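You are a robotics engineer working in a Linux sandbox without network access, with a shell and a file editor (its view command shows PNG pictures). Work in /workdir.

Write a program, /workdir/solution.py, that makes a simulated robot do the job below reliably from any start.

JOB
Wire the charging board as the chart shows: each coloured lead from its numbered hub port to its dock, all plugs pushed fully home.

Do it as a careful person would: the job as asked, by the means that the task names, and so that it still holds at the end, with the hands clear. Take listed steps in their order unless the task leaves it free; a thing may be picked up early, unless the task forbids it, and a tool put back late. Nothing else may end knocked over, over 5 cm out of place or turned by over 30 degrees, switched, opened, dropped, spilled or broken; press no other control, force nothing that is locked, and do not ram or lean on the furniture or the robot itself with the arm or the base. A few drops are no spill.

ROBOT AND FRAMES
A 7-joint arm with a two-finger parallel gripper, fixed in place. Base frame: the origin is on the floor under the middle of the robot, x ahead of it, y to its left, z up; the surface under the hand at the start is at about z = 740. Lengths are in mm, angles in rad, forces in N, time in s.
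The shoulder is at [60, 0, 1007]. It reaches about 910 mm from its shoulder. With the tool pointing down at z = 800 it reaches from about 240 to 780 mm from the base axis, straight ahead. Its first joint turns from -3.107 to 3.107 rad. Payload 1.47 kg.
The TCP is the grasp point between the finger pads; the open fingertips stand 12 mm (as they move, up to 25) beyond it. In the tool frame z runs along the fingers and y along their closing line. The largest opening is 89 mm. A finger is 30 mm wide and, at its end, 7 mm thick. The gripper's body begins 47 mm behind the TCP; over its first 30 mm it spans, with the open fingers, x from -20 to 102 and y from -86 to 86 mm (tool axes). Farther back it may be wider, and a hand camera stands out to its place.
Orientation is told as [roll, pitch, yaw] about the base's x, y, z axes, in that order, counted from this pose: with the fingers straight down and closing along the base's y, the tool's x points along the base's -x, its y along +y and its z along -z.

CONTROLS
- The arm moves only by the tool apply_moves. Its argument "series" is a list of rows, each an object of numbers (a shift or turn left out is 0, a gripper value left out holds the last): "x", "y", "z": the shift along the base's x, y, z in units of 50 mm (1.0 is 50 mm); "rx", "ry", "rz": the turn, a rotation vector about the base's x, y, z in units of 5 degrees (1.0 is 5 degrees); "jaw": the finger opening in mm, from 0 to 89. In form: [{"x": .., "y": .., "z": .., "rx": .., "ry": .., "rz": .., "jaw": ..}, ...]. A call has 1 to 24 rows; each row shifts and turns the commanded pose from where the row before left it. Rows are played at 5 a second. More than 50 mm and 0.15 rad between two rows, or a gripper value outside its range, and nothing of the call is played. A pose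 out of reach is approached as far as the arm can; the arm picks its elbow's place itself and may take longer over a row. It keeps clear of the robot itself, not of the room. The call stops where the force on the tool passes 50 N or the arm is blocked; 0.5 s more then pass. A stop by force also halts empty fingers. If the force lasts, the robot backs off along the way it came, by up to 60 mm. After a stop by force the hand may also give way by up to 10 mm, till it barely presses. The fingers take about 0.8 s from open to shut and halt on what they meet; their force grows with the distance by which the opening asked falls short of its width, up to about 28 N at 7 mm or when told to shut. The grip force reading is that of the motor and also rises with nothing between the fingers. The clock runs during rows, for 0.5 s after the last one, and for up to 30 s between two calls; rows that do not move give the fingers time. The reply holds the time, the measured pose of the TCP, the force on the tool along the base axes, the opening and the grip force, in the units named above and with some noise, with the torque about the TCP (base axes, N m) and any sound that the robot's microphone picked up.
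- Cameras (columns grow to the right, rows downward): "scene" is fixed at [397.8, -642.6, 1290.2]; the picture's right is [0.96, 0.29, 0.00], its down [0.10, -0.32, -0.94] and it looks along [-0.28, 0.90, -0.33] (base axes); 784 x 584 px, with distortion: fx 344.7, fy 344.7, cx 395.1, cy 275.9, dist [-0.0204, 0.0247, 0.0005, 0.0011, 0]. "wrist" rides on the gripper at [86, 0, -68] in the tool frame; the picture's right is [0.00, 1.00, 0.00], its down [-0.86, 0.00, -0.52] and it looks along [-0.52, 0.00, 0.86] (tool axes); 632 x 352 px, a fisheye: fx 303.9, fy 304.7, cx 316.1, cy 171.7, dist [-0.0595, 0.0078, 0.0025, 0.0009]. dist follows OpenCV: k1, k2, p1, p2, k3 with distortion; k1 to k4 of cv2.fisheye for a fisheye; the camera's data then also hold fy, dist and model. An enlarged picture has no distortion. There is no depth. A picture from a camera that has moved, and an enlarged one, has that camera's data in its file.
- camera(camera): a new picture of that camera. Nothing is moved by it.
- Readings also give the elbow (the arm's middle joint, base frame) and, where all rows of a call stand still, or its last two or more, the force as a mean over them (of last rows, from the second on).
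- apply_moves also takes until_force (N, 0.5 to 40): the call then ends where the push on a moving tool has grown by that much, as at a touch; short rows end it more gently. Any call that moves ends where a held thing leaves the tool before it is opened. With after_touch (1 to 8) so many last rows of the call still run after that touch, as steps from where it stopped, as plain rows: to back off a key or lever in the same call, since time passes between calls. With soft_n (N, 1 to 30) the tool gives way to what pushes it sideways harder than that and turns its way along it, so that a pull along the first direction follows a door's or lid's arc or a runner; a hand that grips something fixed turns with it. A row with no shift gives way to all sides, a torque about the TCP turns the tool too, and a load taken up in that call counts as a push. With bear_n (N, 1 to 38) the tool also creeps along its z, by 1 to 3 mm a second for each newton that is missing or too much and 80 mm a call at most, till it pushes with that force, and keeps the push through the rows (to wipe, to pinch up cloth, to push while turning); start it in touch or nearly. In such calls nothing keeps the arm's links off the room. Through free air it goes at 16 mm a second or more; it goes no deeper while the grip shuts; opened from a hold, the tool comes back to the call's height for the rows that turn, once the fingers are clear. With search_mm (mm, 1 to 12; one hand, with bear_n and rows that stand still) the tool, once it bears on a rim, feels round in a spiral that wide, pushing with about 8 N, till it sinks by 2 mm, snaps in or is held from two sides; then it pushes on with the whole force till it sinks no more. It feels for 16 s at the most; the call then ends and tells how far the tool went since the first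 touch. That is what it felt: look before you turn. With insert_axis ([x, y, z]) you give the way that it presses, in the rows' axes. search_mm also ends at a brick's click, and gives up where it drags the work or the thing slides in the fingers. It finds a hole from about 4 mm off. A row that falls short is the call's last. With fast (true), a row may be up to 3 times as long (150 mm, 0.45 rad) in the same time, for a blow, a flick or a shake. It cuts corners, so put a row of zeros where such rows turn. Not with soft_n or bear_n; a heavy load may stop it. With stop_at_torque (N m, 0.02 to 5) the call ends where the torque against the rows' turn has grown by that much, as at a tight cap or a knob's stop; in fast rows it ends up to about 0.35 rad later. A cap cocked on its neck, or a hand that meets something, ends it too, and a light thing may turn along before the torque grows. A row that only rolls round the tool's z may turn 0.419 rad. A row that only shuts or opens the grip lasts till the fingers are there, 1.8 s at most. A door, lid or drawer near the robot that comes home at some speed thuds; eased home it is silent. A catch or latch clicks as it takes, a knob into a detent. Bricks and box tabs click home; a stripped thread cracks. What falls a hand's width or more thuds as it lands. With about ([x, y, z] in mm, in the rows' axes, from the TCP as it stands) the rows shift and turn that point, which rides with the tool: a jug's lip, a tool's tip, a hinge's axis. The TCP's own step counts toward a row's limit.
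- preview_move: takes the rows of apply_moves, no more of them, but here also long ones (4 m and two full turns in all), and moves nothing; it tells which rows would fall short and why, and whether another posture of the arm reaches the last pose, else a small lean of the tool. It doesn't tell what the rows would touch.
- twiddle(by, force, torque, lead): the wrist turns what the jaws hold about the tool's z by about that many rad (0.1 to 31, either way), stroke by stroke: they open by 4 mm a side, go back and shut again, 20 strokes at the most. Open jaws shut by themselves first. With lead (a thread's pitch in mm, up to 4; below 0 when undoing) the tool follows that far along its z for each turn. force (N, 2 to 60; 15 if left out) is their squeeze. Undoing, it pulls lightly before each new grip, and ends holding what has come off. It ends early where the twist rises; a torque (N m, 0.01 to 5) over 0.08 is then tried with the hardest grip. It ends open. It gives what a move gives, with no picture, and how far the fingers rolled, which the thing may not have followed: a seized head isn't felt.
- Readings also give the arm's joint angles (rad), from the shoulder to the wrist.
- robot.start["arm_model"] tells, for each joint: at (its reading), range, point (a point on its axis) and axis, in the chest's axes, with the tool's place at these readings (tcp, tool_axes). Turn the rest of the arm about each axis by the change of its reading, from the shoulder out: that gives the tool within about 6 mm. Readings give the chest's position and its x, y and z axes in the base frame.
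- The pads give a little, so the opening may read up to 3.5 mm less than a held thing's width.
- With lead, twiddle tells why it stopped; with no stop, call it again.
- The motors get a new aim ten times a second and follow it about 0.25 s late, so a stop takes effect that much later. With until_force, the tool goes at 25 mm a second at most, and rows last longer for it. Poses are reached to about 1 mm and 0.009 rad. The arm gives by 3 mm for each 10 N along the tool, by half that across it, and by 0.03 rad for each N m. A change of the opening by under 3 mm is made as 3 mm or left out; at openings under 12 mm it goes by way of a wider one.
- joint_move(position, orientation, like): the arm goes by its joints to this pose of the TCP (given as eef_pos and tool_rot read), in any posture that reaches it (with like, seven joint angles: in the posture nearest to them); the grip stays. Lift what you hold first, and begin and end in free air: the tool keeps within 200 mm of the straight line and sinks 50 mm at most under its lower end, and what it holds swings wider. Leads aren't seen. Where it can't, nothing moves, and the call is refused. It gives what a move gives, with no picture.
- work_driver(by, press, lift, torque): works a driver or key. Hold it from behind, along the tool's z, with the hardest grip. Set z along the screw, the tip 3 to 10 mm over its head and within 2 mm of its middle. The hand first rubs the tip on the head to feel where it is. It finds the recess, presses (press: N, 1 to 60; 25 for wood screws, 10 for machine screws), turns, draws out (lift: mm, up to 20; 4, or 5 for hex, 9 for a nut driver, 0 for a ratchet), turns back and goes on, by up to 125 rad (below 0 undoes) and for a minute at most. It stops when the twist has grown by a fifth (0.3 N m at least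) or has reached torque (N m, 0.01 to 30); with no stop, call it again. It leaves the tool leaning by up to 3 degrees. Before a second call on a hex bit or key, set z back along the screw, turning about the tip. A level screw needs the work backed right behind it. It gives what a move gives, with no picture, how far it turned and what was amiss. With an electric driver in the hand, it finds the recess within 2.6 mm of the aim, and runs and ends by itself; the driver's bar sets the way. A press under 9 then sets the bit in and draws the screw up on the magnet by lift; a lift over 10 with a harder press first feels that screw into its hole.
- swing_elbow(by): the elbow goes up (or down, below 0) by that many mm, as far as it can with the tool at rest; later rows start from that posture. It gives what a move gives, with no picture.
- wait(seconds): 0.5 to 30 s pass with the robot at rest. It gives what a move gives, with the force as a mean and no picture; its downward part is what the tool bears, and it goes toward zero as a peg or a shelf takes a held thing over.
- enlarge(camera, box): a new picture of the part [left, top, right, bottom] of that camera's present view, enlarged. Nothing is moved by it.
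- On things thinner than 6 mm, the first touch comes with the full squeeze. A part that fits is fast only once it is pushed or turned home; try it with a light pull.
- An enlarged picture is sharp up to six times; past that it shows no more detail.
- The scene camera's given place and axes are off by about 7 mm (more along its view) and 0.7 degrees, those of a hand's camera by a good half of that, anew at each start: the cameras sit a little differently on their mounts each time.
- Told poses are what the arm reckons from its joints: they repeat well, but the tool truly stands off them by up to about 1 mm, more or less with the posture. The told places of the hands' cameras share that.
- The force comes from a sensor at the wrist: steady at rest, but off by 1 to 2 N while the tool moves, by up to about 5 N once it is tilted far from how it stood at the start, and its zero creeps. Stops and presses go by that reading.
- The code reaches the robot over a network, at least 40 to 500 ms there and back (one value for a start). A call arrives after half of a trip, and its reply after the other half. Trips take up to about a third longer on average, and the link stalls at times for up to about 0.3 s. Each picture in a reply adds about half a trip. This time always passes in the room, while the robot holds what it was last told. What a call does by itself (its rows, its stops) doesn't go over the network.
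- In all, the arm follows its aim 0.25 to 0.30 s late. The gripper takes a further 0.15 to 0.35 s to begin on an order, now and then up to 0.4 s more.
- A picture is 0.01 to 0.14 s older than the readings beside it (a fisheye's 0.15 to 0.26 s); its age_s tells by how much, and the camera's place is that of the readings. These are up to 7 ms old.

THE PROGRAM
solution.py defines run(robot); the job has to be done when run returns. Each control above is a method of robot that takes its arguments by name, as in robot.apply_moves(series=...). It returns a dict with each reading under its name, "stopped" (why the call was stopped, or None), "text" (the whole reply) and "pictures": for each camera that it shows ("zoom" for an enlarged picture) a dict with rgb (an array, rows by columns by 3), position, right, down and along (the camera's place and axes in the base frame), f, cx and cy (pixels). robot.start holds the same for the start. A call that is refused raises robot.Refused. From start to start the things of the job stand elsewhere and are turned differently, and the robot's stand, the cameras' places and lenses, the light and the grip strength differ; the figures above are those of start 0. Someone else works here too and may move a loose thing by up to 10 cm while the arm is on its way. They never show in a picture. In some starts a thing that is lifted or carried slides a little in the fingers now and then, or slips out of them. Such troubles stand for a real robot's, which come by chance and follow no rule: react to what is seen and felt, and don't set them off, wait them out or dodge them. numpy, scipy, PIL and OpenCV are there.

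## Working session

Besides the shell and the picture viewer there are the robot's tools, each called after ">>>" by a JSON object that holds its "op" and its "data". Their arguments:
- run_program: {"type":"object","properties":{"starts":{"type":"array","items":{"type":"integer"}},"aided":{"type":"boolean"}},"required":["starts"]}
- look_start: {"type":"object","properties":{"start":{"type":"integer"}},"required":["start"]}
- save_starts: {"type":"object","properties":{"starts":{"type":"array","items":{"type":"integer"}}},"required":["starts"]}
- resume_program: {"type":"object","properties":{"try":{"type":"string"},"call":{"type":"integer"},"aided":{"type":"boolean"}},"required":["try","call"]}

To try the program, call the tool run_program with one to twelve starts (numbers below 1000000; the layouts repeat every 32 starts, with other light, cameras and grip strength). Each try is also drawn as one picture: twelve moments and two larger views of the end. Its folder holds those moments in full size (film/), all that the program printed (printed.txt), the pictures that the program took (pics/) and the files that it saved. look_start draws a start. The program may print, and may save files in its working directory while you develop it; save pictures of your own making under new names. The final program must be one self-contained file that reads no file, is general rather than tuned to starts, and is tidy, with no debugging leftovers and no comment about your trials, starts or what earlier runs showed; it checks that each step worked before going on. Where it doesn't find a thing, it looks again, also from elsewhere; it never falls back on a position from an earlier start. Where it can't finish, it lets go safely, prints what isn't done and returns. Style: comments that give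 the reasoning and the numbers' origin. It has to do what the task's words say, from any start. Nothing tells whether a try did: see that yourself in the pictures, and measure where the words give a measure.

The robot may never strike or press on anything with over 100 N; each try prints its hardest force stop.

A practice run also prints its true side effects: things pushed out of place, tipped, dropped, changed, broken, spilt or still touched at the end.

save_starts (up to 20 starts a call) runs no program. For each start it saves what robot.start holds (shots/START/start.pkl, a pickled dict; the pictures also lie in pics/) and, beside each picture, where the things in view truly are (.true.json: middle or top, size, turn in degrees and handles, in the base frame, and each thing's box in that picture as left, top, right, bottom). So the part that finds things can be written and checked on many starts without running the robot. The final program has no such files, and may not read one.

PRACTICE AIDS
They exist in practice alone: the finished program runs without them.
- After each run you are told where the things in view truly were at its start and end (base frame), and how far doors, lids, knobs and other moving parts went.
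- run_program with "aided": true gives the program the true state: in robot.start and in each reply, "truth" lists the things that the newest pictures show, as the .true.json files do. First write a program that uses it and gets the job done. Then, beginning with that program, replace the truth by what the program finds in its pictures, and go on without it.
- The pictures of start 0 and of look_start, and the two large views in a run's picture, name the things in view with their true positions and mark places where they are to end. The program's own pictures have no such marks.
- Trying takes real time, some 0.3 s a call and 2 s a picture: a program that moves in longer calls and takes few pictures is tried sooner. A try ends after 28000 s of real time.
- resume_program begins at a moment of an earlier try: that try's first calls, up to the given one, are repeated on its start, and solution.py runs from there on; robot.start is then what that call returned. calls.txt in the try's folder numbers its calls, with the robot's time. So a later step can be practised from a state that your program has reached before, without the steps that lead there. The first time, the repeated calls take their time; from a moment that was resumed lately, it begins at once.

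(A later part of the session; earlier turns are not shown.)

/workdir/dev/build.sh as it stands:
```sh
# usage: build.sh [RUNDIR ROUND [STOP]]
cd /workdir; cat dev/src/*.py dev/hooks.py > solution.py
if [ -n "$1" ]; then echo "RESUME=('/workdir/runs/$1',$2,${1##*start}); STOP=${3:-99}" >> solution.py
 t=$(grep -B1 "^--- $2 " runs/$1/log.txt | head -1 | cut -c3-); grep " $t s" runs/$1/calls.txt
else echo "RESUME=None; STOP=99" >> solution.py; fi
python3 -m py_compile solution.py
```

```bash
cd /workdir/dev; wc -l src/* hooks.py build.sh; cat src/10_head.py src/20_view.py src/30_hand.py
```

```text
   45 src/10_head.py
   69 src/20_view.py
   88 src/30_hand.py
   94 src/40_board.py
   45 src/45_locate.py
  130 src/50_plugs.py
  194 src/60_survey.py
  271 src/70_job.py
   58 hooks.py
    6 build.sh
 1000 total
"""Wire the charging board: each lead from its hub port to its dock."""
from itertools import product

import cv2
import numpy as np
from scipy.optimize import least_squares
from scipy.spatial.transform import Rotation

UP = np.array([0.0, 0.0, 1.0])
TABLE = 740.0
SOCKET_Z = TABLE + 40
BOX_TOP = TABLE + 66
PLANK_TOP = TABLE + 14
PLANK_HALF = 378.0
PORTS = {1: -60.0, 2: -20.0, 3: 20.0, 4: 60.0}
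DOCKS = {"toothbrush": -300.0, "face brush": -170.0, "lash curler": 170.0, "flosser": 300.0}
SHOULDER = np.array([60.0, 0.0, 1007.0])
TOOL_DOWN = np.diag([-1.0, 1.0, -1.0])
FINGERTIP = 25.2
COLOURS = {"red": 1, "orange": 2, "green": 3, "blue": 4}


class Trouble(Exception):
    """A step did not work; the text says what was seen or felt."""


def heading(yaw):
    return np.array([np.cos(yaw), np.sin(yaw), 0.0])


def bearing(point):
    return np.arctan2(point[1] - SHOULDER[1], point[0] - SHOULDER[0])


def wrap(angle):
    return (angle + np.pi) % (2 * np.pi) - np.pi


def attitude(yaw, rise=0.0, roll=0.0):
    """Axes (ahead, left, up) of a thing that heads along yaw with its nose raised by rise."""
    return Rotation.from_euler("ZXY", [yaw, roll, -rise]).as_matrix()


def at_height(point, z):
    return np.array([point[0], point[1], z], float)


class View:
    """A picture with its camera's geometry."""

    def __init__(self, picture, tool=np.eye(3), mount=np.zeros(6), white=np.ones(3)):
        self.picture = picture
        self.rgb = picture["rgb"]
        self.colours = lead_colours(self.rgb / white)
        self.tool = tool
        self.remount(mount)

    def remount(self, mount):
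        """Correct the told camera by a shift (mm) and a turn (rad), both in tool axes."""
        told = np.array([self.picture[k] for k in ("right", "down", "along")])
        self.centre = self.picture["position"] + self.tool @ mount[:3]
        self.axes = Rotation.from_rotvec(self.tool @ mount[3:]).apply(told)

    def project(self, points):
        p = self.picture
        x, y, z = np.moveaxis((np.asarray(points) - self.centre) @ self.axes.T, -1, 0)
        r = np.hypot(x, y) + 1e-9
        angle = np.minimum(np.arctan2(r, z), 1.4)
        if p.get("model") == "fisheye":
            radius = angle * np.polyval(np.r_[p["dist"][::-1], 1], angle ** 2)
        else:
            radius = np.tan(angle)
        return np.stack([p["cx"] + p["f"] * radius * x / r,
                         p["cy"] + p.get("fy", p["f"]) * radius * y / r], -1)

    def sample(self, points, image=None, how=cv2.INTER_LINEAR):
        """The picture (or a map of its size) at a grid of points; 0 where it ends."""
        uv = self.project(points).astype(np.float32)
        return cv2.remap(self.rgb if image is None else image, uv[..., 0], uv[..., 1], how)

    def scale(self, point):
        """Millimetres per pixel at a point."""
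        return np.linalg.norm(point - self.centre) / self.picture["f"]


def hsv(rgb):
    return cv2.split(cv2.cvtColor(rgb.astype(np.float32) / 255, cv2.COLOR_RGB2HSV))


def white_of(rgb):
    """The camera's colour cast, taken from the grey table."""
    _, saturation, value = hsv(rgb)
    grey = np.median(rgb[(saturation < 0.25) & (value > 0.3) & (value < 0.9)], axis=0)
    return grey / grey.mean()


def lead_colours(rgb):
    """For each pixel the number of the lead whose colour it has, or 0."""
    hue, saturation, value = hsv(cv2.GaussianBlur(rgb, (0, 0), 0.7))
    hue = (hue + 60) % 360 - 60
    tests = {"red": (abs(hue) < 11) & (saturation > 0.38),
             "orange": (hue >= 11) & (hue < 19 + 13 * saturation) & (saturation > 0.42),
             "green": (abs(hue - 120) < 22) & (saturation > 0.28),
             "blue": (abs(hue - 219) < 14) & (saturation > 0.34)}
    return sum(COLOURS[name] * (test & (value > 0.12)) for name, test in tests.items()).astype(np.uint8)


def grid(origin, first, firsts, second, seconds):
    """Points of a plane: columns step along the first direction, rows along the second."""
    return origin + firsts[None, :, None] * first + seconds[:, None, None] * second


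def span(low, high, step):
    return np.arange(low, high + step / 2, step)


class Hand:
    """The arm's moves and the wrist camera."""

    LAST_JOINT = 2.95

    def __init__(self, robot):
        self.robot = robot
        self.mount = np.zeros(6)
        self.white = np.ones(3)
        self.heard = ""
        self.read(robot.start)
        told = View(robot.start["pictures"]["wrist"])
        self.lens = dict(told.picture, position=(told.centre - self.pos) @ self.tool,
                         **dict(zip(("right", "down", "along"), told.axes @ self.tool)))

    def read(self, reply):
        self.reply = reply
        self.pos = np.array(reply["eef_pos"], float)
        self.axes = Rotation.from_euler("xyz", reply["tool_rot"]).as_matrix()
        self.tool = self.axes @ TOOL_DOWN
        yaw, self.roll, pitch = Rotation.from_matrix(self.axes).as_euler("ZXY")
        self.tilt = -pitch
        expected = bearing(self.pos) - np.pi - reply["joint angles"][6]
        self.yaw = expected + wrap(yaw - expected)
        self.force = np.array(reply.get("mean force", reply["force"]), float)
        self.width = reply["grip_width"]
        self.heard += " ".join(line for line in reply["text"].splitlines() if line.startswith("heard"))

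    def play(self, steps, jaw=None, settle=0, **options):
        """Play rows of (shift in mm, turn in rad); True if nothing stopped them."""
        units = np.repeat([50.0, np.radians(5)], 3)
        steps = list(steps) + [np.zeros(6)] * settle
        rows = [dict(zip(("x", "y", "z", "rx", "ry", "rz"), map(float, s / units))) for s in steps]
        if jaw is not None:
            rows[0]["jaw"] = float(jaw)
        self.read(self.robot.apply_moves(series=rows, **options))
        return not self.reply["stopped"]

    def shift(self, by, rows=1, **options):
        return self.play([np.r_[np.asarray(by) / rows, 0, 0, 0]] * rows, **options)

    def set_jaw(self, opening, rows=4):
        self.play([], jaw=opening, settle=rows)

    def overrun(self, pos, yaw):
        """How far the last joint would pass its range with the elbow upright."""
        return max(0.0, abs(bearing(pos) - np.pi - yaw) - self.LAST_JOINT)

    def unwound(self, pos, yaw, slack=0.0, near=None):
        """That heading, counted so that the last joint gets there: the nearest within slack."""
        near = self.yaw if near is None else near
        options = near + wrap(yaw - near) + 2 * np.pi * np.array([0, -1, 1])
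        return min(options, key=lambda y: (max(self.overrun(pos, y), slack), abs(y - near)))

    def move(self, pos, yaw=None, tilt=None, roll=0.0, step=40.0, slack=0.0, settle=1, **options):
        """Go straight to a pose; True if it was reached."""
        pos = np.asarray(pos, float)
        goal = np.array([self.yaw if yaw is None else self.unwound(pos, yaw, slack),
                         self.tilt if tilt is None else tilt, roll])
        for _ in range(6):
            now = np.array([self.yaw, self.tilt, self.roll])
            count = int(np.ceil(max(np.linalg.norm(pos - self.pos) / step, np.linalg.norm(goal - now) / 0.14, 1)))
            last = count + settle <= 24
            turns = [attitude(*(now + (goal - now) * k / count)) for k in range(min(count, 24 if last else 20) + 1)]
            steps = [np.r_[(pos - self.pos) / count, Rotation.from_matrix(b @ a.T).as_rotvec()]
                     for a, b in zip(turns, turns[1:])]
            if not self.play(steps, settle=settle if last else 1, **options):
                return False
            if last:
                break
        return np.linalg.norm(pos - self.pos) < 6 and abs(goal[0] - self.yaw) < 0.05

    def look(self):
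        return View(self.robot.camera(camera="wrist")["pictures"]["wrist"], self.tool, self.mount)

    def zoom(self, point, radius):
        """An enlarged picture of what lies within radius of a point."""
        lens = dict(self.lens, position=self.pos + self.tool @ self.lens["position"],
                    **{k: self.tool @ self.lens[k] for k in ("right", "down", "along")})
        view = View(lens, self.tool, self.mount)
        half = np.clip(lens["f"] * np.arctan(radius / np.linalg.norm(point - view.centre)), 50, 200)
        size = np.array(view.rgb.shape[1::-1])
        middle = np.clip(view.project(point), 20, size - 20)
        half = np.minimum(half, np.minimum(middle, size - middle))
        reply = self.robot.enlarge(camera="wrist", box=np.r_[middle - half, middle + half].tolist())
        return View(reply["pictures"]["zoom"], self.tool, self.mount, self.white)
```

```bash
cd /workdir/dev; cat src/40_board.py src/45_locate.py src/50_plugs.py
```

```text
class Board:
    """The board's frame: u to the right along it, n into its faces, from the hub's middle."""

    def __init__(self, x, y, yaw):
        self.yaw = yaw
        self.origin = np.array([x, y, 0.0])
        self.u, self.n = heading(yaw - np.pi / 2), heading(yaw)

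    def point(self, u, n, z):
        return self.origin + u * self.u + n * self.n + z * UP

    def local(self, points):
        return (np.asarray(points) - self.origin) @ np.array([self.u, self.n, UP]).T

    def socket(self, u):
        return self.point(u, 0, SOCKET_Z)


def spot_board(views):
    """The board's rough pose and a score from 0 to 1, by its white, black and wooden parts."""
    step = 5.0
    xs = span(-900, 1000, step)
    layers = [(BOX_TOP, [(u, 40, 4, 36) for u in DOCKS.values()], "white", 0.3),
              (BOX_TOP, [(0, 78, 4, 70)], "black", 0.3),
              (PLANK_TOP - 5, [(u, 12, 0, 8) for u in (-360, -235, -105, 105, 235, 360)], "wood", 0.2),
              (SOCKET_Z, [(u, 40, -2, 2) for u in DOCKS.values()], "white", 0.1),
              (TABLE, [(0, 370, -45, -10)], "grey", 0.1)]
    maps = []
    for z, _, kind, _ in layers:
        points = grid(z * UP, heading(0), xs, heading(np.pi / 2), xs)
        votes = [(v.sample(points, surface_map(v.rgb, kind)), v.sample(points).max(-1) > 0) for v in views]
        maps.append(sum(v for v, _ in votes) / np.maximum(sum(seen for _, seen in votes), 1).astype(np.float32))
    best = (-1.0, None)
    offsets = span(-400, 400, step)
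    around = grid(np.zeros(3), heading(0), offsets, heading(np.pi / 2), offsets)
    for yaw in np.radians(np.arange(0, 360, 2)):
        u, n, _ = np.moveaxis(Board(0, 0, yaw).local(around), -1, 0)
        score = 0
        for seen, (_, patches, _, weight) in zip(maps, layers):
            kernel = sum((abs(u - middle) <= half) & (n >= near) & (n <= far) for middle, half, near, far in patches)
            score = score + weight * cv2.filter2D(seen, -1, kernel / kernel.sum(), borderType=cv2.BORDER_CONSTANT)
        score[points @ heading(yaw) < 300] = 0
        row, column = np.unravel_index(score.argmax(), score.shape)
        if score[row, column] > best[0]:
            best = (score[row, column], Board(xs[column], xs[row], yaw))
    return best


def surface_map(rgb, kind):
    hue, saturation, value = hsv(rgb)
    plain = (saturation < 0.25) & (value > 0.25)
    value = value / np.median(value[plain])
    return {"white": np.clip((value - 0.95) / 0.25, 0, 1) * (saturation < 0.3),
            "black": (value < 0.6) & (value > 0.05) & (saturation < 0.35),
            "wood": (abs(hue - 35) < 12) & (saturation > 0.35),
            "grey": plain & (abs(value - 0.9) < 0.3)}[kind].astype(np.float32)


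def find_socket(view, board, u, reach):
    """Where on the face the socket expected at u appears, within reach (mm), or None."""
    step = 0.125
    half = 8.5 if u in PORTS.values() else 6.5 if abs(u) < 200 else 5.25
    a, b = np.meshgrid(span(-half, half, step), span(-5, 5, step))
    if u in PORTS.values():
        pattern = np.exp(-np.maximum(abs(a) - 7.1, abs(b) - 3.25) ** 2 / 0.4)
    elif abs(u) < 200:
        pattern = np.clip(2 * np.maximum(abs(a) - 5.0, abs(b) - 2.1), -1, 1)
    else:
        pattern = np.clip(2 * (np.hypot(a, b) - 3.6), -1, 1)
    face = grid(board.socket(u), board.u, span(-half - reach, half + reach, step), UP, span(-5 - reach, 5 + reach, step))
    grey = cv2.cvtColor(view.sample(face), cv2.COLOR_RGB2GRAY).astype(np.float32)
    match = cv2.matchTemplate(grey, pattern.astype(np.float32), cv2.TM_CCOEFF_NORMED)
    _, score, _, (column, row) = cv2.minMaxLoc(match)
    if score < (0.55 if u in PORTS.values() else 0.8):
        return None
    return face[row + a.shape[0] // 2, column + a.shape[1] // 2]


def fit_board(sightings, board):
    """The board's pose, the wrist camera's mounting error and the misfit (mm) of each sighting."""
    def misfit(x):
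        guess, out = Board(*x[:3]), []
        for view, u, pixel in sightings:
            view.remount(x[3:])
            socket = guess.socket(u)
            out.extend((view.project(socket) - pixel) * view.scale(socket))
        prior = (x - start) / [30, 30, 0.1, 4, 4, 4, 0.007, 0.007, 0.007]
        return np.r_[out, 0.2 * prior]

    start = np.r_[board.origin[:2], board.yaw, np.zeros(6)]
    fit = least_squares(misfit, start, loss="soft_l1", f_scale=0.3, x_scale=[1, 1, .003, 1, 1, 1, .003, .003, .003])
    return Board(*fit.x[:3]), fit.x[3:], np.hypot(*fit.fun[:-9].reshape(-1, 2).T)


def locate_board(hand):
    """Find the board roughly, then fit it and the wrist camera's mount to its sockets."""
    views = [View(picture) for picture in hand.robot.start["pictures"].values()]
    score, board = spot_board(views)
    hand.move(at_height(hand.pos, max(hand.pos[2], 1090)), jaw=89)
    ahead = bearing(board.origin if score > 0.55 else hand.pos)
    for turn in (0.0, 0.6, -0.6, 1.2, -1.2):
        hand.move(at_height(SHOULDER + 330 * heading(ahead + turn), 1090), ahead + turn - 0.25, 0.15)
        view = hand.look()
        score, board = spot_board([view])
        if score > 0.65:
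            hand.white = white_of(view.rgb)
            try:
                return sight_sockets(hand, board)
            except Trouble as trouble:
                print(trouble)
                hand.move(at_height(hand.pos - 60 * board.n, 1090), tilt=0.15)
    raise Trouble("the charging board was not found")


def sight_sockets(hand, board):
    tour = [(0.0, -0.35, 0.5, 100, 90), (-170.0, 0.0, 0.3, 100, 110), (-300.0, 0.3, 0.5, 90, 90),
            (0.0, -0.7, 0.15, 80, 110), (170.0, -0.7, 0.5, 90, 90), (300.0, -0.85, 0.3, 100, 110),
            (0.0, 0.8, 0.3, 130, 110)]
    sightings = []
    hand.move(board.point(0, -180, TABLE + 200), board.yaw - 0.35, 0.3, slack=0.1)
    for u, turn, tilt, back, height in tour:
        yaw = board.yaw + turn
        if abs(hand.unwound(board.socket(u), yaw, 0.3) - hand.yaw) > np.pi:
            hand.move(board.point(u, -180, TABLE + 130), yaw, tilt, slack=0.3)
        hand.move(at_height(board.socket(u) - back * heading(yaw), TABLE + height), yaw, tilt, slack=0.3, settle=2)
        view = hand.zoom(board.socket(u), 35 if u else 75)
        for socket in [u] if u else PORTS.values():
            seen = find_socket(view, board, socket, 16)
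            if seen is not None:
                sightings.append((view, socket, view.project(seen)))
        if sightings:
            board, hand.mount, misfit = fit_board(sightings, board)
    good = [s for s, miss in zip(sightings, misfit) if miss < 0.7] if sightings else []
    if len(good) < 7 or len({view for view, _, _ in good}) < 4:
        raise Trouble(f"only {len(good)} sightings of sockets agree")
    board, hand.mount, _ = fit_board(good, board)
    return board


BODY = 28.0
RELIEF = 10.0
CABLE = 4.0
CABLE_LENGTH = 420.0


def cone(front, front_radius, rear, rear_radius):
    angles = np.linspace(0, 2 * np.pi, 16, endpoint=False)
    return np.array([[x, radius * np.cos(a), radius * np.sin(a)]
                     for x, radius in ((front, front_radius), (rear, rear_radius)) for a in angles])


class Kind:
    """The shape of a plug: its coloured body and strain relief, each as a convex set of points."""

    def __init__(self, name, width, height, tip):
        self.name, self.width, self.height, self.tip = name, width, height, tip
        if width == height:
            body = cone(0, width / 2, -BODY, width / 2)
        else:
            corners = np.array(list(product((-1, 1), repeat=3))) * (np.array([BODY, width, height]) / 2 - 1.9)
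            rounding = np.array([d for d in product((-1, 0, 1), repeat=3) if any(d)])
            rounding = 1.9 * rounding / np.linalg.norm(rounding, axis=1, keepdims=True)
            body = (corners[:, None] + rounding).reshape(-1, 3) - [BODY / 2, 0, 0]
        self.parts = [body, cone(-BODY, 4.2, -BODY - RELIEF, 2.7)]


USB_A = Kind("USB-A", 17.0, 10.0, 9.0)
USB_C = Kind("USB-C", 13.0, 10.0, 6.0)
BARREL = Kind("barrel", 11.5, 11.5, 10.0)


class Plug:
    """A plug's pose: the middle of its body's front face and its axes (ahead, left, up)."""

    def __init__(self, colour, kind, front, axes, support=0.0):
        self.colour, self.kind, self.front, self.axes, self.support = colour, kind, front, axes, support
        self.yaw = np.arctan2(axes[1, 0], axes[0, 0])
        self.rise = np.arcsin(axes[2, 0])
        self.roll = np.arctan2(axes[2, 1], axes[2, 2])
        self.middle = self.along(-BODY / 2)
        self.tip = self.along(kind.tip)

    def along(self, x):
        return self.front + x * self.axes[:, 0]

    def placed(self, pos, axes):
        """This pose, given in a frame at pos with those axes, in the outer frame."""
        return Plug(self.colour, self.kind, pos + axes @ self.front, axes @ self.axes, self.support)

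    def seen_from(self, pos, axes):
        return self.placed(-pos @ axes, axes.T)

    def silhouette(self, view):
        mask = np.zeros(view.colours.shape, np.uint8)
        for part in self.kind.parts:
            corners = np.clip(view.project(self.front + part @ self.axes.T), -2000, 2000)
            cv2.fillConvexPoly(mask, cv2.convexHull(np.round(corners * 8).astype(np.int32)), 1, shift=3)
        return mask

    def fitted(self, view, spread, gripped=False):
        """The pose near this one at which the plug's outline lies on the edges of its colour.

        spread tells how far it may differ: along and about its own three axes (mm, rad).
        The result's support is the part of its outline that lies on such edges.
        """
        scale = view.scale(self.middle)
        other = (view.colours != COLOURS[self.colour]) & (view.colours > 0)
        other = cv2.dilate(other.astype(np.uint8), np.ones((5, 5), np.uint8)) > 0
        edge = rim((view.colours == COLOURS[self.colour]).astype(np.uint8)) & ~other

        def pose(x):
            axes = self.axes @ Rotation.from_rotvec(x[3:] * spread[3:]).as_matrix()
            return self.middle + self.axes @ (x[:3] * spread[:3]) + axes[:, 0] * BODY / 2, axes

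        def distances(x, pixels):
            front, axes = pose(x)
            outlines = [view.project(front + part @ axes.T) for part in self.kind.parts]
            return scale * (0.5 + np.min([hull_distance(pixels, outline) for outline in outlines], axis=0))

        def misfit(x, pixels, soft):
            return np.r_[soft * np.arctan(distances(x, pixels) / soft) * 30 / np.sqrt(len(pixels)), x]

        def usable(x, mask):
            pixels = np.argwhere(mask)[:, ::-1]
            if not gripped:
                return pixels
            front, axes = pose(x)
            half = self.kind.width / 2 - 1.2
            between = np.array(list(product((12, -BODY - 20), (-half, half), (0,))))
            return pixels[hull_distance(pixels, view.project(front + between @ axes.T)) < 0]

        x = np.zeros(6)
        for gate, soft in ((6.0, 1.5), (3.0, 0.6), (1.0, 0.15)):
            pixels = usable(x, edge)
            near = pixels[abs(distances(x, pixels)) < gate]
            if len(near) < 20:
                return Plug(self.colour, self.kind, self.front, self.axes)
            near = near[::len(near) // 300 + 1]
            x = least_squares(misfit, x, args=(near, max(soft, scale / 2)), max_nfev=12).x
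        plug = Plug(self.colour, self.kind, *pose(x))
        columns, rows = usable(x, rim(plug.silhouette(view))).T
        away = cv2.distanceTransform((~edge).astype(np.uint8), cv2.DIST_L2, 3)
        plug.support = np.sum(away[rows, columns] < max(0.4 / scale, 1.2)) / max(len(rows), 1)
        return plug


def rim(mask):
    return mask > cv2.erode(mask, np.ones((3, 3), np.uint8))


def hull_distance(pixels, points):
    """How far each pixel lies outside the convex hull of the points (below 0: inside)."""
    corners = points[cv2.convexHull(points.astype(np.float32), returnPoints=False)[:, 0]]
    sides = np.roll(corners, -1, axis=0) - corners
    normals = sides[:, ::-1] * [1, -1] / (np.hypot(*sides.T)[:, None] + 1e-9)
    return (pixels @ normals.T - (corners * normals).sum(1)).max(1)


ON_TABLE = np.array([6.0, 6.0, 1.0, 0.1, 0.05, 0.3])


def lying(colour, kinds, front, yaw, view):
    """The kind of plug, flat or on its side, that best fits the picture near that place."""
    guesses = [Plug(colour, kind, at_height(front, TABLE + height / 2), attitude(yaw, 0, roll))
               for kind in kinds for height, roll in {kind.width: np.pi / 2, kind.height: 0.0}.items()]
    return max((guess.fitted(view, ON_TABLE) for guess in guesses),
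               key=lambda plug: plug.support - 0.05 * abs(plug.roll))
```

```bash
cd /workdir/dev; cat src/60_survey.py
```

```text
class End:
    """One end of a lead, and the socket that it belongs in."""

    def __init__(self, colour, kind, u, name):
        self.colour, self.kind, self.u, self.name = colour, kind, u, name
        self.home = False
        self.other = None

    def __str__(self):
        return f"{self.colour} lead to {self.name}"

    def seated(self, board):
        return Plug(self.colour, self.kind, board.socket(self.u), attitude(board.yaw))


class Grasp:
    """Where the fingers come down on the table, their heading and their opening."""

    def __init__(self, point, yaw, opening):
        self.point, self.yaw, self.opening = at_height(point, TABLE), yaw, opening

    def area(self, ahead, behind, beside):
        """A grid of points round the grasp, 1 mm apart."""
        half = self.opening / 2 + beside
        return grid(self.point, heading(self.yaw), span(-behind, ahead, 1), heading(self.yaw + np.pi / 2), span(-half, half, 1))


class Survey:
    """A map of the leads on the table before the board, at 1 mm a pixel."""

    US = span(-500, 500, 1)
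    NS = span(-330, 10, 1)
    STATIONS = (-270, 0, 270)

    def __init__(self, views, board, ends):
        self.board, self.ends, self.views = board, ends, views
        self.points = grid(board.point(0, 0, TABLE + 4), board.u, self.US, board.n, self.NS)
        maps = [view.sample(self.points, view.colours, cv2.INTER_NEAREST) for view in views]
        nearest = np.argmin([abs(self.US - u) for u in self.STATIONS], axis=0)
        self.colours = np.choose(nearest, maps)
        self.edge = self.table_edge(views[1])
        self.colours[self.NS > -1] = 0
        self.plugs = {}
        for colour in COLOURS:
            loose = [end for end in ends if end.colour == colour and not end.home]
            if loose:
                self.assign(loose, [plug for view, u in zip(views, self.STATIONS) for plug in self.spot(view, u, loose)])

    def table_edge(self, view):
        _, saturation, value = hsv(view.sample(self.points[:, abs(self.US) < 150]))
        grey = ((saturation < 0.22) & (value > 0.6 * np.median(value))).mean(axis=1) > 0.5
        return self.NS[np.argmax(np.cumsum(0.5 - grey))]

    def cells(self, points):
        """Row and column of the map for each point."""
        u, n, _ = np.moveaxis(self.board.local(points), -1, 0)
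        return (np.clip(np.round(n - self.NS[0]).astype(int), 0, len(self.NS) - 1),
                np.clip(np.round(u - self.US[0]).astype(int), 0, len(self.US) - 1))

    def spot(self, view, station, loose):
        """Plugs of a lead in one view: thick places of its colour, tried with a template and then fitted."""
        colour = loose[0].colour
        colours = view.colours.copy()
        for end in self.ends:
            if end.home:
                colours[cv2.dilate(end.seated(self.board).silhouette(view), np.ones((7, 7), np.uint8)) > 0] = 9
        colours = view.sample(self.points, colours, cv2.INTER_NEAREST)
        own = (colours == COLOURS[colour]).astype(np.float32)
        cover = np.maximum(own, 0.4 * (colours > 0))
        thick = (cv2.blur(own, (9, 9)) > 0.7) & (abs(self.US - station) < 160) & (self.NS[:, None] < 0)
        middles = self.points[::2, ::2][thick[::2, ::2]]
        if not len(middles):
            return []
        inside = list(product(range(-12, 13, 3), (-4, 0, 4))) + list(product(range(-27, -14, 2), (-1, 1)))
        outside = (list(product((17, 19), (-4, -2, 0, 2, 4))) + list(product((-25, -22, -19), (-8, -6, 6, 8)))
                   + list(product((-10, -3, 3, 10), (-12, 12))))
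        yaws = np.radians(np.arange(0, 360, 7.5))
        scores = np.zeros((len(yaws), len(middles)))
        for score, yaw in zip(scores, yaws):
            for offsets, seen, weight in ((inside, cover, 1.0), (outside, own, -0.7)):
                score += weight * seen[self.cells(middles[:, None] + offsets @ attitude(yaw)[:, :2].T)].mean(axis=1)
        found = []
        while scores.max() > 0.6 and len(found) < 5:
            i, j = np.unravel_index(scores.argmax(), scores.shape)
            front = middles[j] + heading(yaws[i]) * BODY / 2
            found.append(lying(colour, [end.kind for end in loose], front, yaws[i], view))
            scores[np.ix_(np.cos(yaws - yaws[i]) > 0, np.linalg.norm(middles - middles[j], axis=1) < 14)] = 0
        return found

    def assign(self, loose, found):
        taken = []
        for plug in sorted(found, key=lambda plug: -plug.support):
            end = next(end for end in loose if end.kind is plug.kind)
            if plug.support > 0.45 and end not in self.plugs and all(np.linalg.norm(plug.middle - t) > 10 for t in taken):
                self.plugs[end] = plug
                taken.append(plug.middle)

    def trace(self, plug):
        """Points 4 mm apart, from a plug's front along its cable for as long as that can be followed."""
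        own = np.maximum(self.colours == COLOURS[plug.colour], 0.6 * (self.colours > 0))
        own = cv2.GaussianBlur(own, (0, 0), 1.2)
        path = [at_height(plug.along(-x), TABLE) for x in span(0, BODY + 8, 4)]
        yaw, turns = plug.yaw + np.pi, span(-0.6, 0.6, 0.06)
        while len(path) < (CABLE_LENGTH + BODY) / 4:
            ways = np.array([heading(yaw + turn) for turn in turns])
            scores = own[self.cells(path[-1] + ways[:, None] * span(3, 13, 2)[:, None])].mean(axis=1) - 0.3 * turns ** 2
            if scores.max() < 0.35:
                break
            yaw += turns[scores.argmax()]
            path.append(path[-1] + 4 * heading(yaw))

    def obstacles(self, plug, path):
        """Everything coloured but for this plug and this stretch of its cable."""
        own = np.zeros_like(self.colours)
        for points, width in ((path, CABLE + 7), ([plug.front, plug.along(-BODY)], plug.kind.width + 8)):
            cv2.polylines(own, [np.array(self.cells(points)[::-1], np.int32).T], False, 1, int(width))
        return (self.colours > 0) & ~((own > 0) & (self.colours == COLOURS[plug.colour]))

    def reachable(self, grasp):
        """Whether the hand gets there past the board, the things on it and the seated plugs."""
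        knuckles = self.board.local(grasp.area(15, 15, 52)[[0, -1]][:, [0, -1]])
        body = self.board.local(Grasp(grasp.point, grasp.yaw, 0).area(55, 103, 86)[[0, -1]][:, [0, -1]])
        fingers = self.board.local(grasp.area(17, 17, 34))
        seated = [end.u for end in self.ends if end.home]
        return (knuckles[..., 1].max() < -3 and body[..., 1].max() < 36 + 40 * abs(np.sin(2 * (grasp.yaw - self.board.yaw)))
                and self.board.local(grasp.point)[1] > self.edge + 4
                and not any(np.any((abs(fingers[..., 0] - u) < 11) & (fingers[..., 1] > -48)) for u in seated))

    def open_to(self, grasp, obstacles):
        return self.reachable(grasp) and obstacles[self.cells(grasp.area(17, 17, 8))].sum() < 8

    def can_grip(self, end):
        plug = self.plugs.get(end)
        return plug is not None and self.open_to(grasp_of(plug), self.obstacles(plug, self.trace(plug)[:14]))

    def pinches(self, plug, path):
        """Ways to pinch a lead, as (index on its path, grasp), beginning at its plug."""
        for i in range(5, len(path) - 5):
            chord = path[i - 4] - path[i + 4]
            obstacles = self.obstacles(plug, path[max(i - 7, 0):i + 8])
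            width = plug.kind.width if i < 12 else CABLE
            for twist, flip in product((0, 0.3, -0.3, 0.55, -0.55), (0, np.pi)):
                grasp = Grasp(path[i], np.arctan2(chord[1], chord[0]) + twist + flip, width + 10 + 28 * abs(np.tan(twist)))
                if self.open_to(grasp, obstacles):
                    yield i, grasp
                    break

    def plan_pull(self, end, dice):
        """A pinch on the lead and a place to draw it to, such that its plug comes to lie in the clear."""
        plug = self.plugs.get(end)
        if plug is None:
            raise Trouble(f"the plug of the {end} is not to be seen")
        path = self.trace(plug)
        places = self.points[::15, ::15].reshape(-1, 3)
        u, n, _ = self.board.local(places).T
        places = at_table(places[(abs(u) < 460) & (n < -85) & (n > self.edge + 25)])
        plans = []
        for i, grasp in list(self.pinches(plug, path))[:24:4]:
            free = ~self.obstacles(plug, path[:i + 8])
            room = cv2.distanceTransform(free.astype(np.uint8), cv2.DIST_L2, 3)
            room = np.minimum(room, np.minimum(-55 - self.NS, self.NS - self.edge + 5)[:, None])
            length = 4.0 * i - GRIP
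            way = places - grasp.point
            distance = np.linalg.norm(way, axis=1) + 1e-6
            back = path[5] - places
            apart = np.linalg.norm(back, axis=1, keepdims=True) + 1e-6
            stiff = np.exp(-(length / 90) ** 2)
            ends_at = stiff * (path[5] + way) + (1 - stiff) * (places + back * np.minimum(length / apart, 1))
            along = way @ (path[i + 4] - path[i - 4]) / (32 * distance)
            scores = (np.minimum(room[self.cells(ends_at)], 50) + 0.3 * np.minimum(room[self.cells(places)], 25)
                      - 0.04 * distance - 0.04 * length + 15 * np.minimum(along - 0.3, 0) + dice.normal(0, 1.5, len(places)))
            if end.other.home:
                tether = np.linalg.norm(places - self.board.point(end.other.u, -40, TABLE), axis=1)
                scores -= np.maximum(tether + length - CABLE_LENGTH + 50, 0)
            scores[distance < 40] -= 100
            plans.append((scores.max(), grasp, places[scores.argmax()]))
        if not plans:
            raise Trouble(f"the {end} has no free place to take hold of")
        return max(plans, key=lambda plan: plan[0])[1:]


GRIP = 21.0


def at_table(points):
    return points * [1, 1, 0] + TABLE * UP


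def grasp_of(plug):
    across = plug.kind.width if abs(plug.roll) < np.pi / 4 else plug.kind.height
    return Grasp(plug.along(-GRIP), plug.yaw, across + 10)
```

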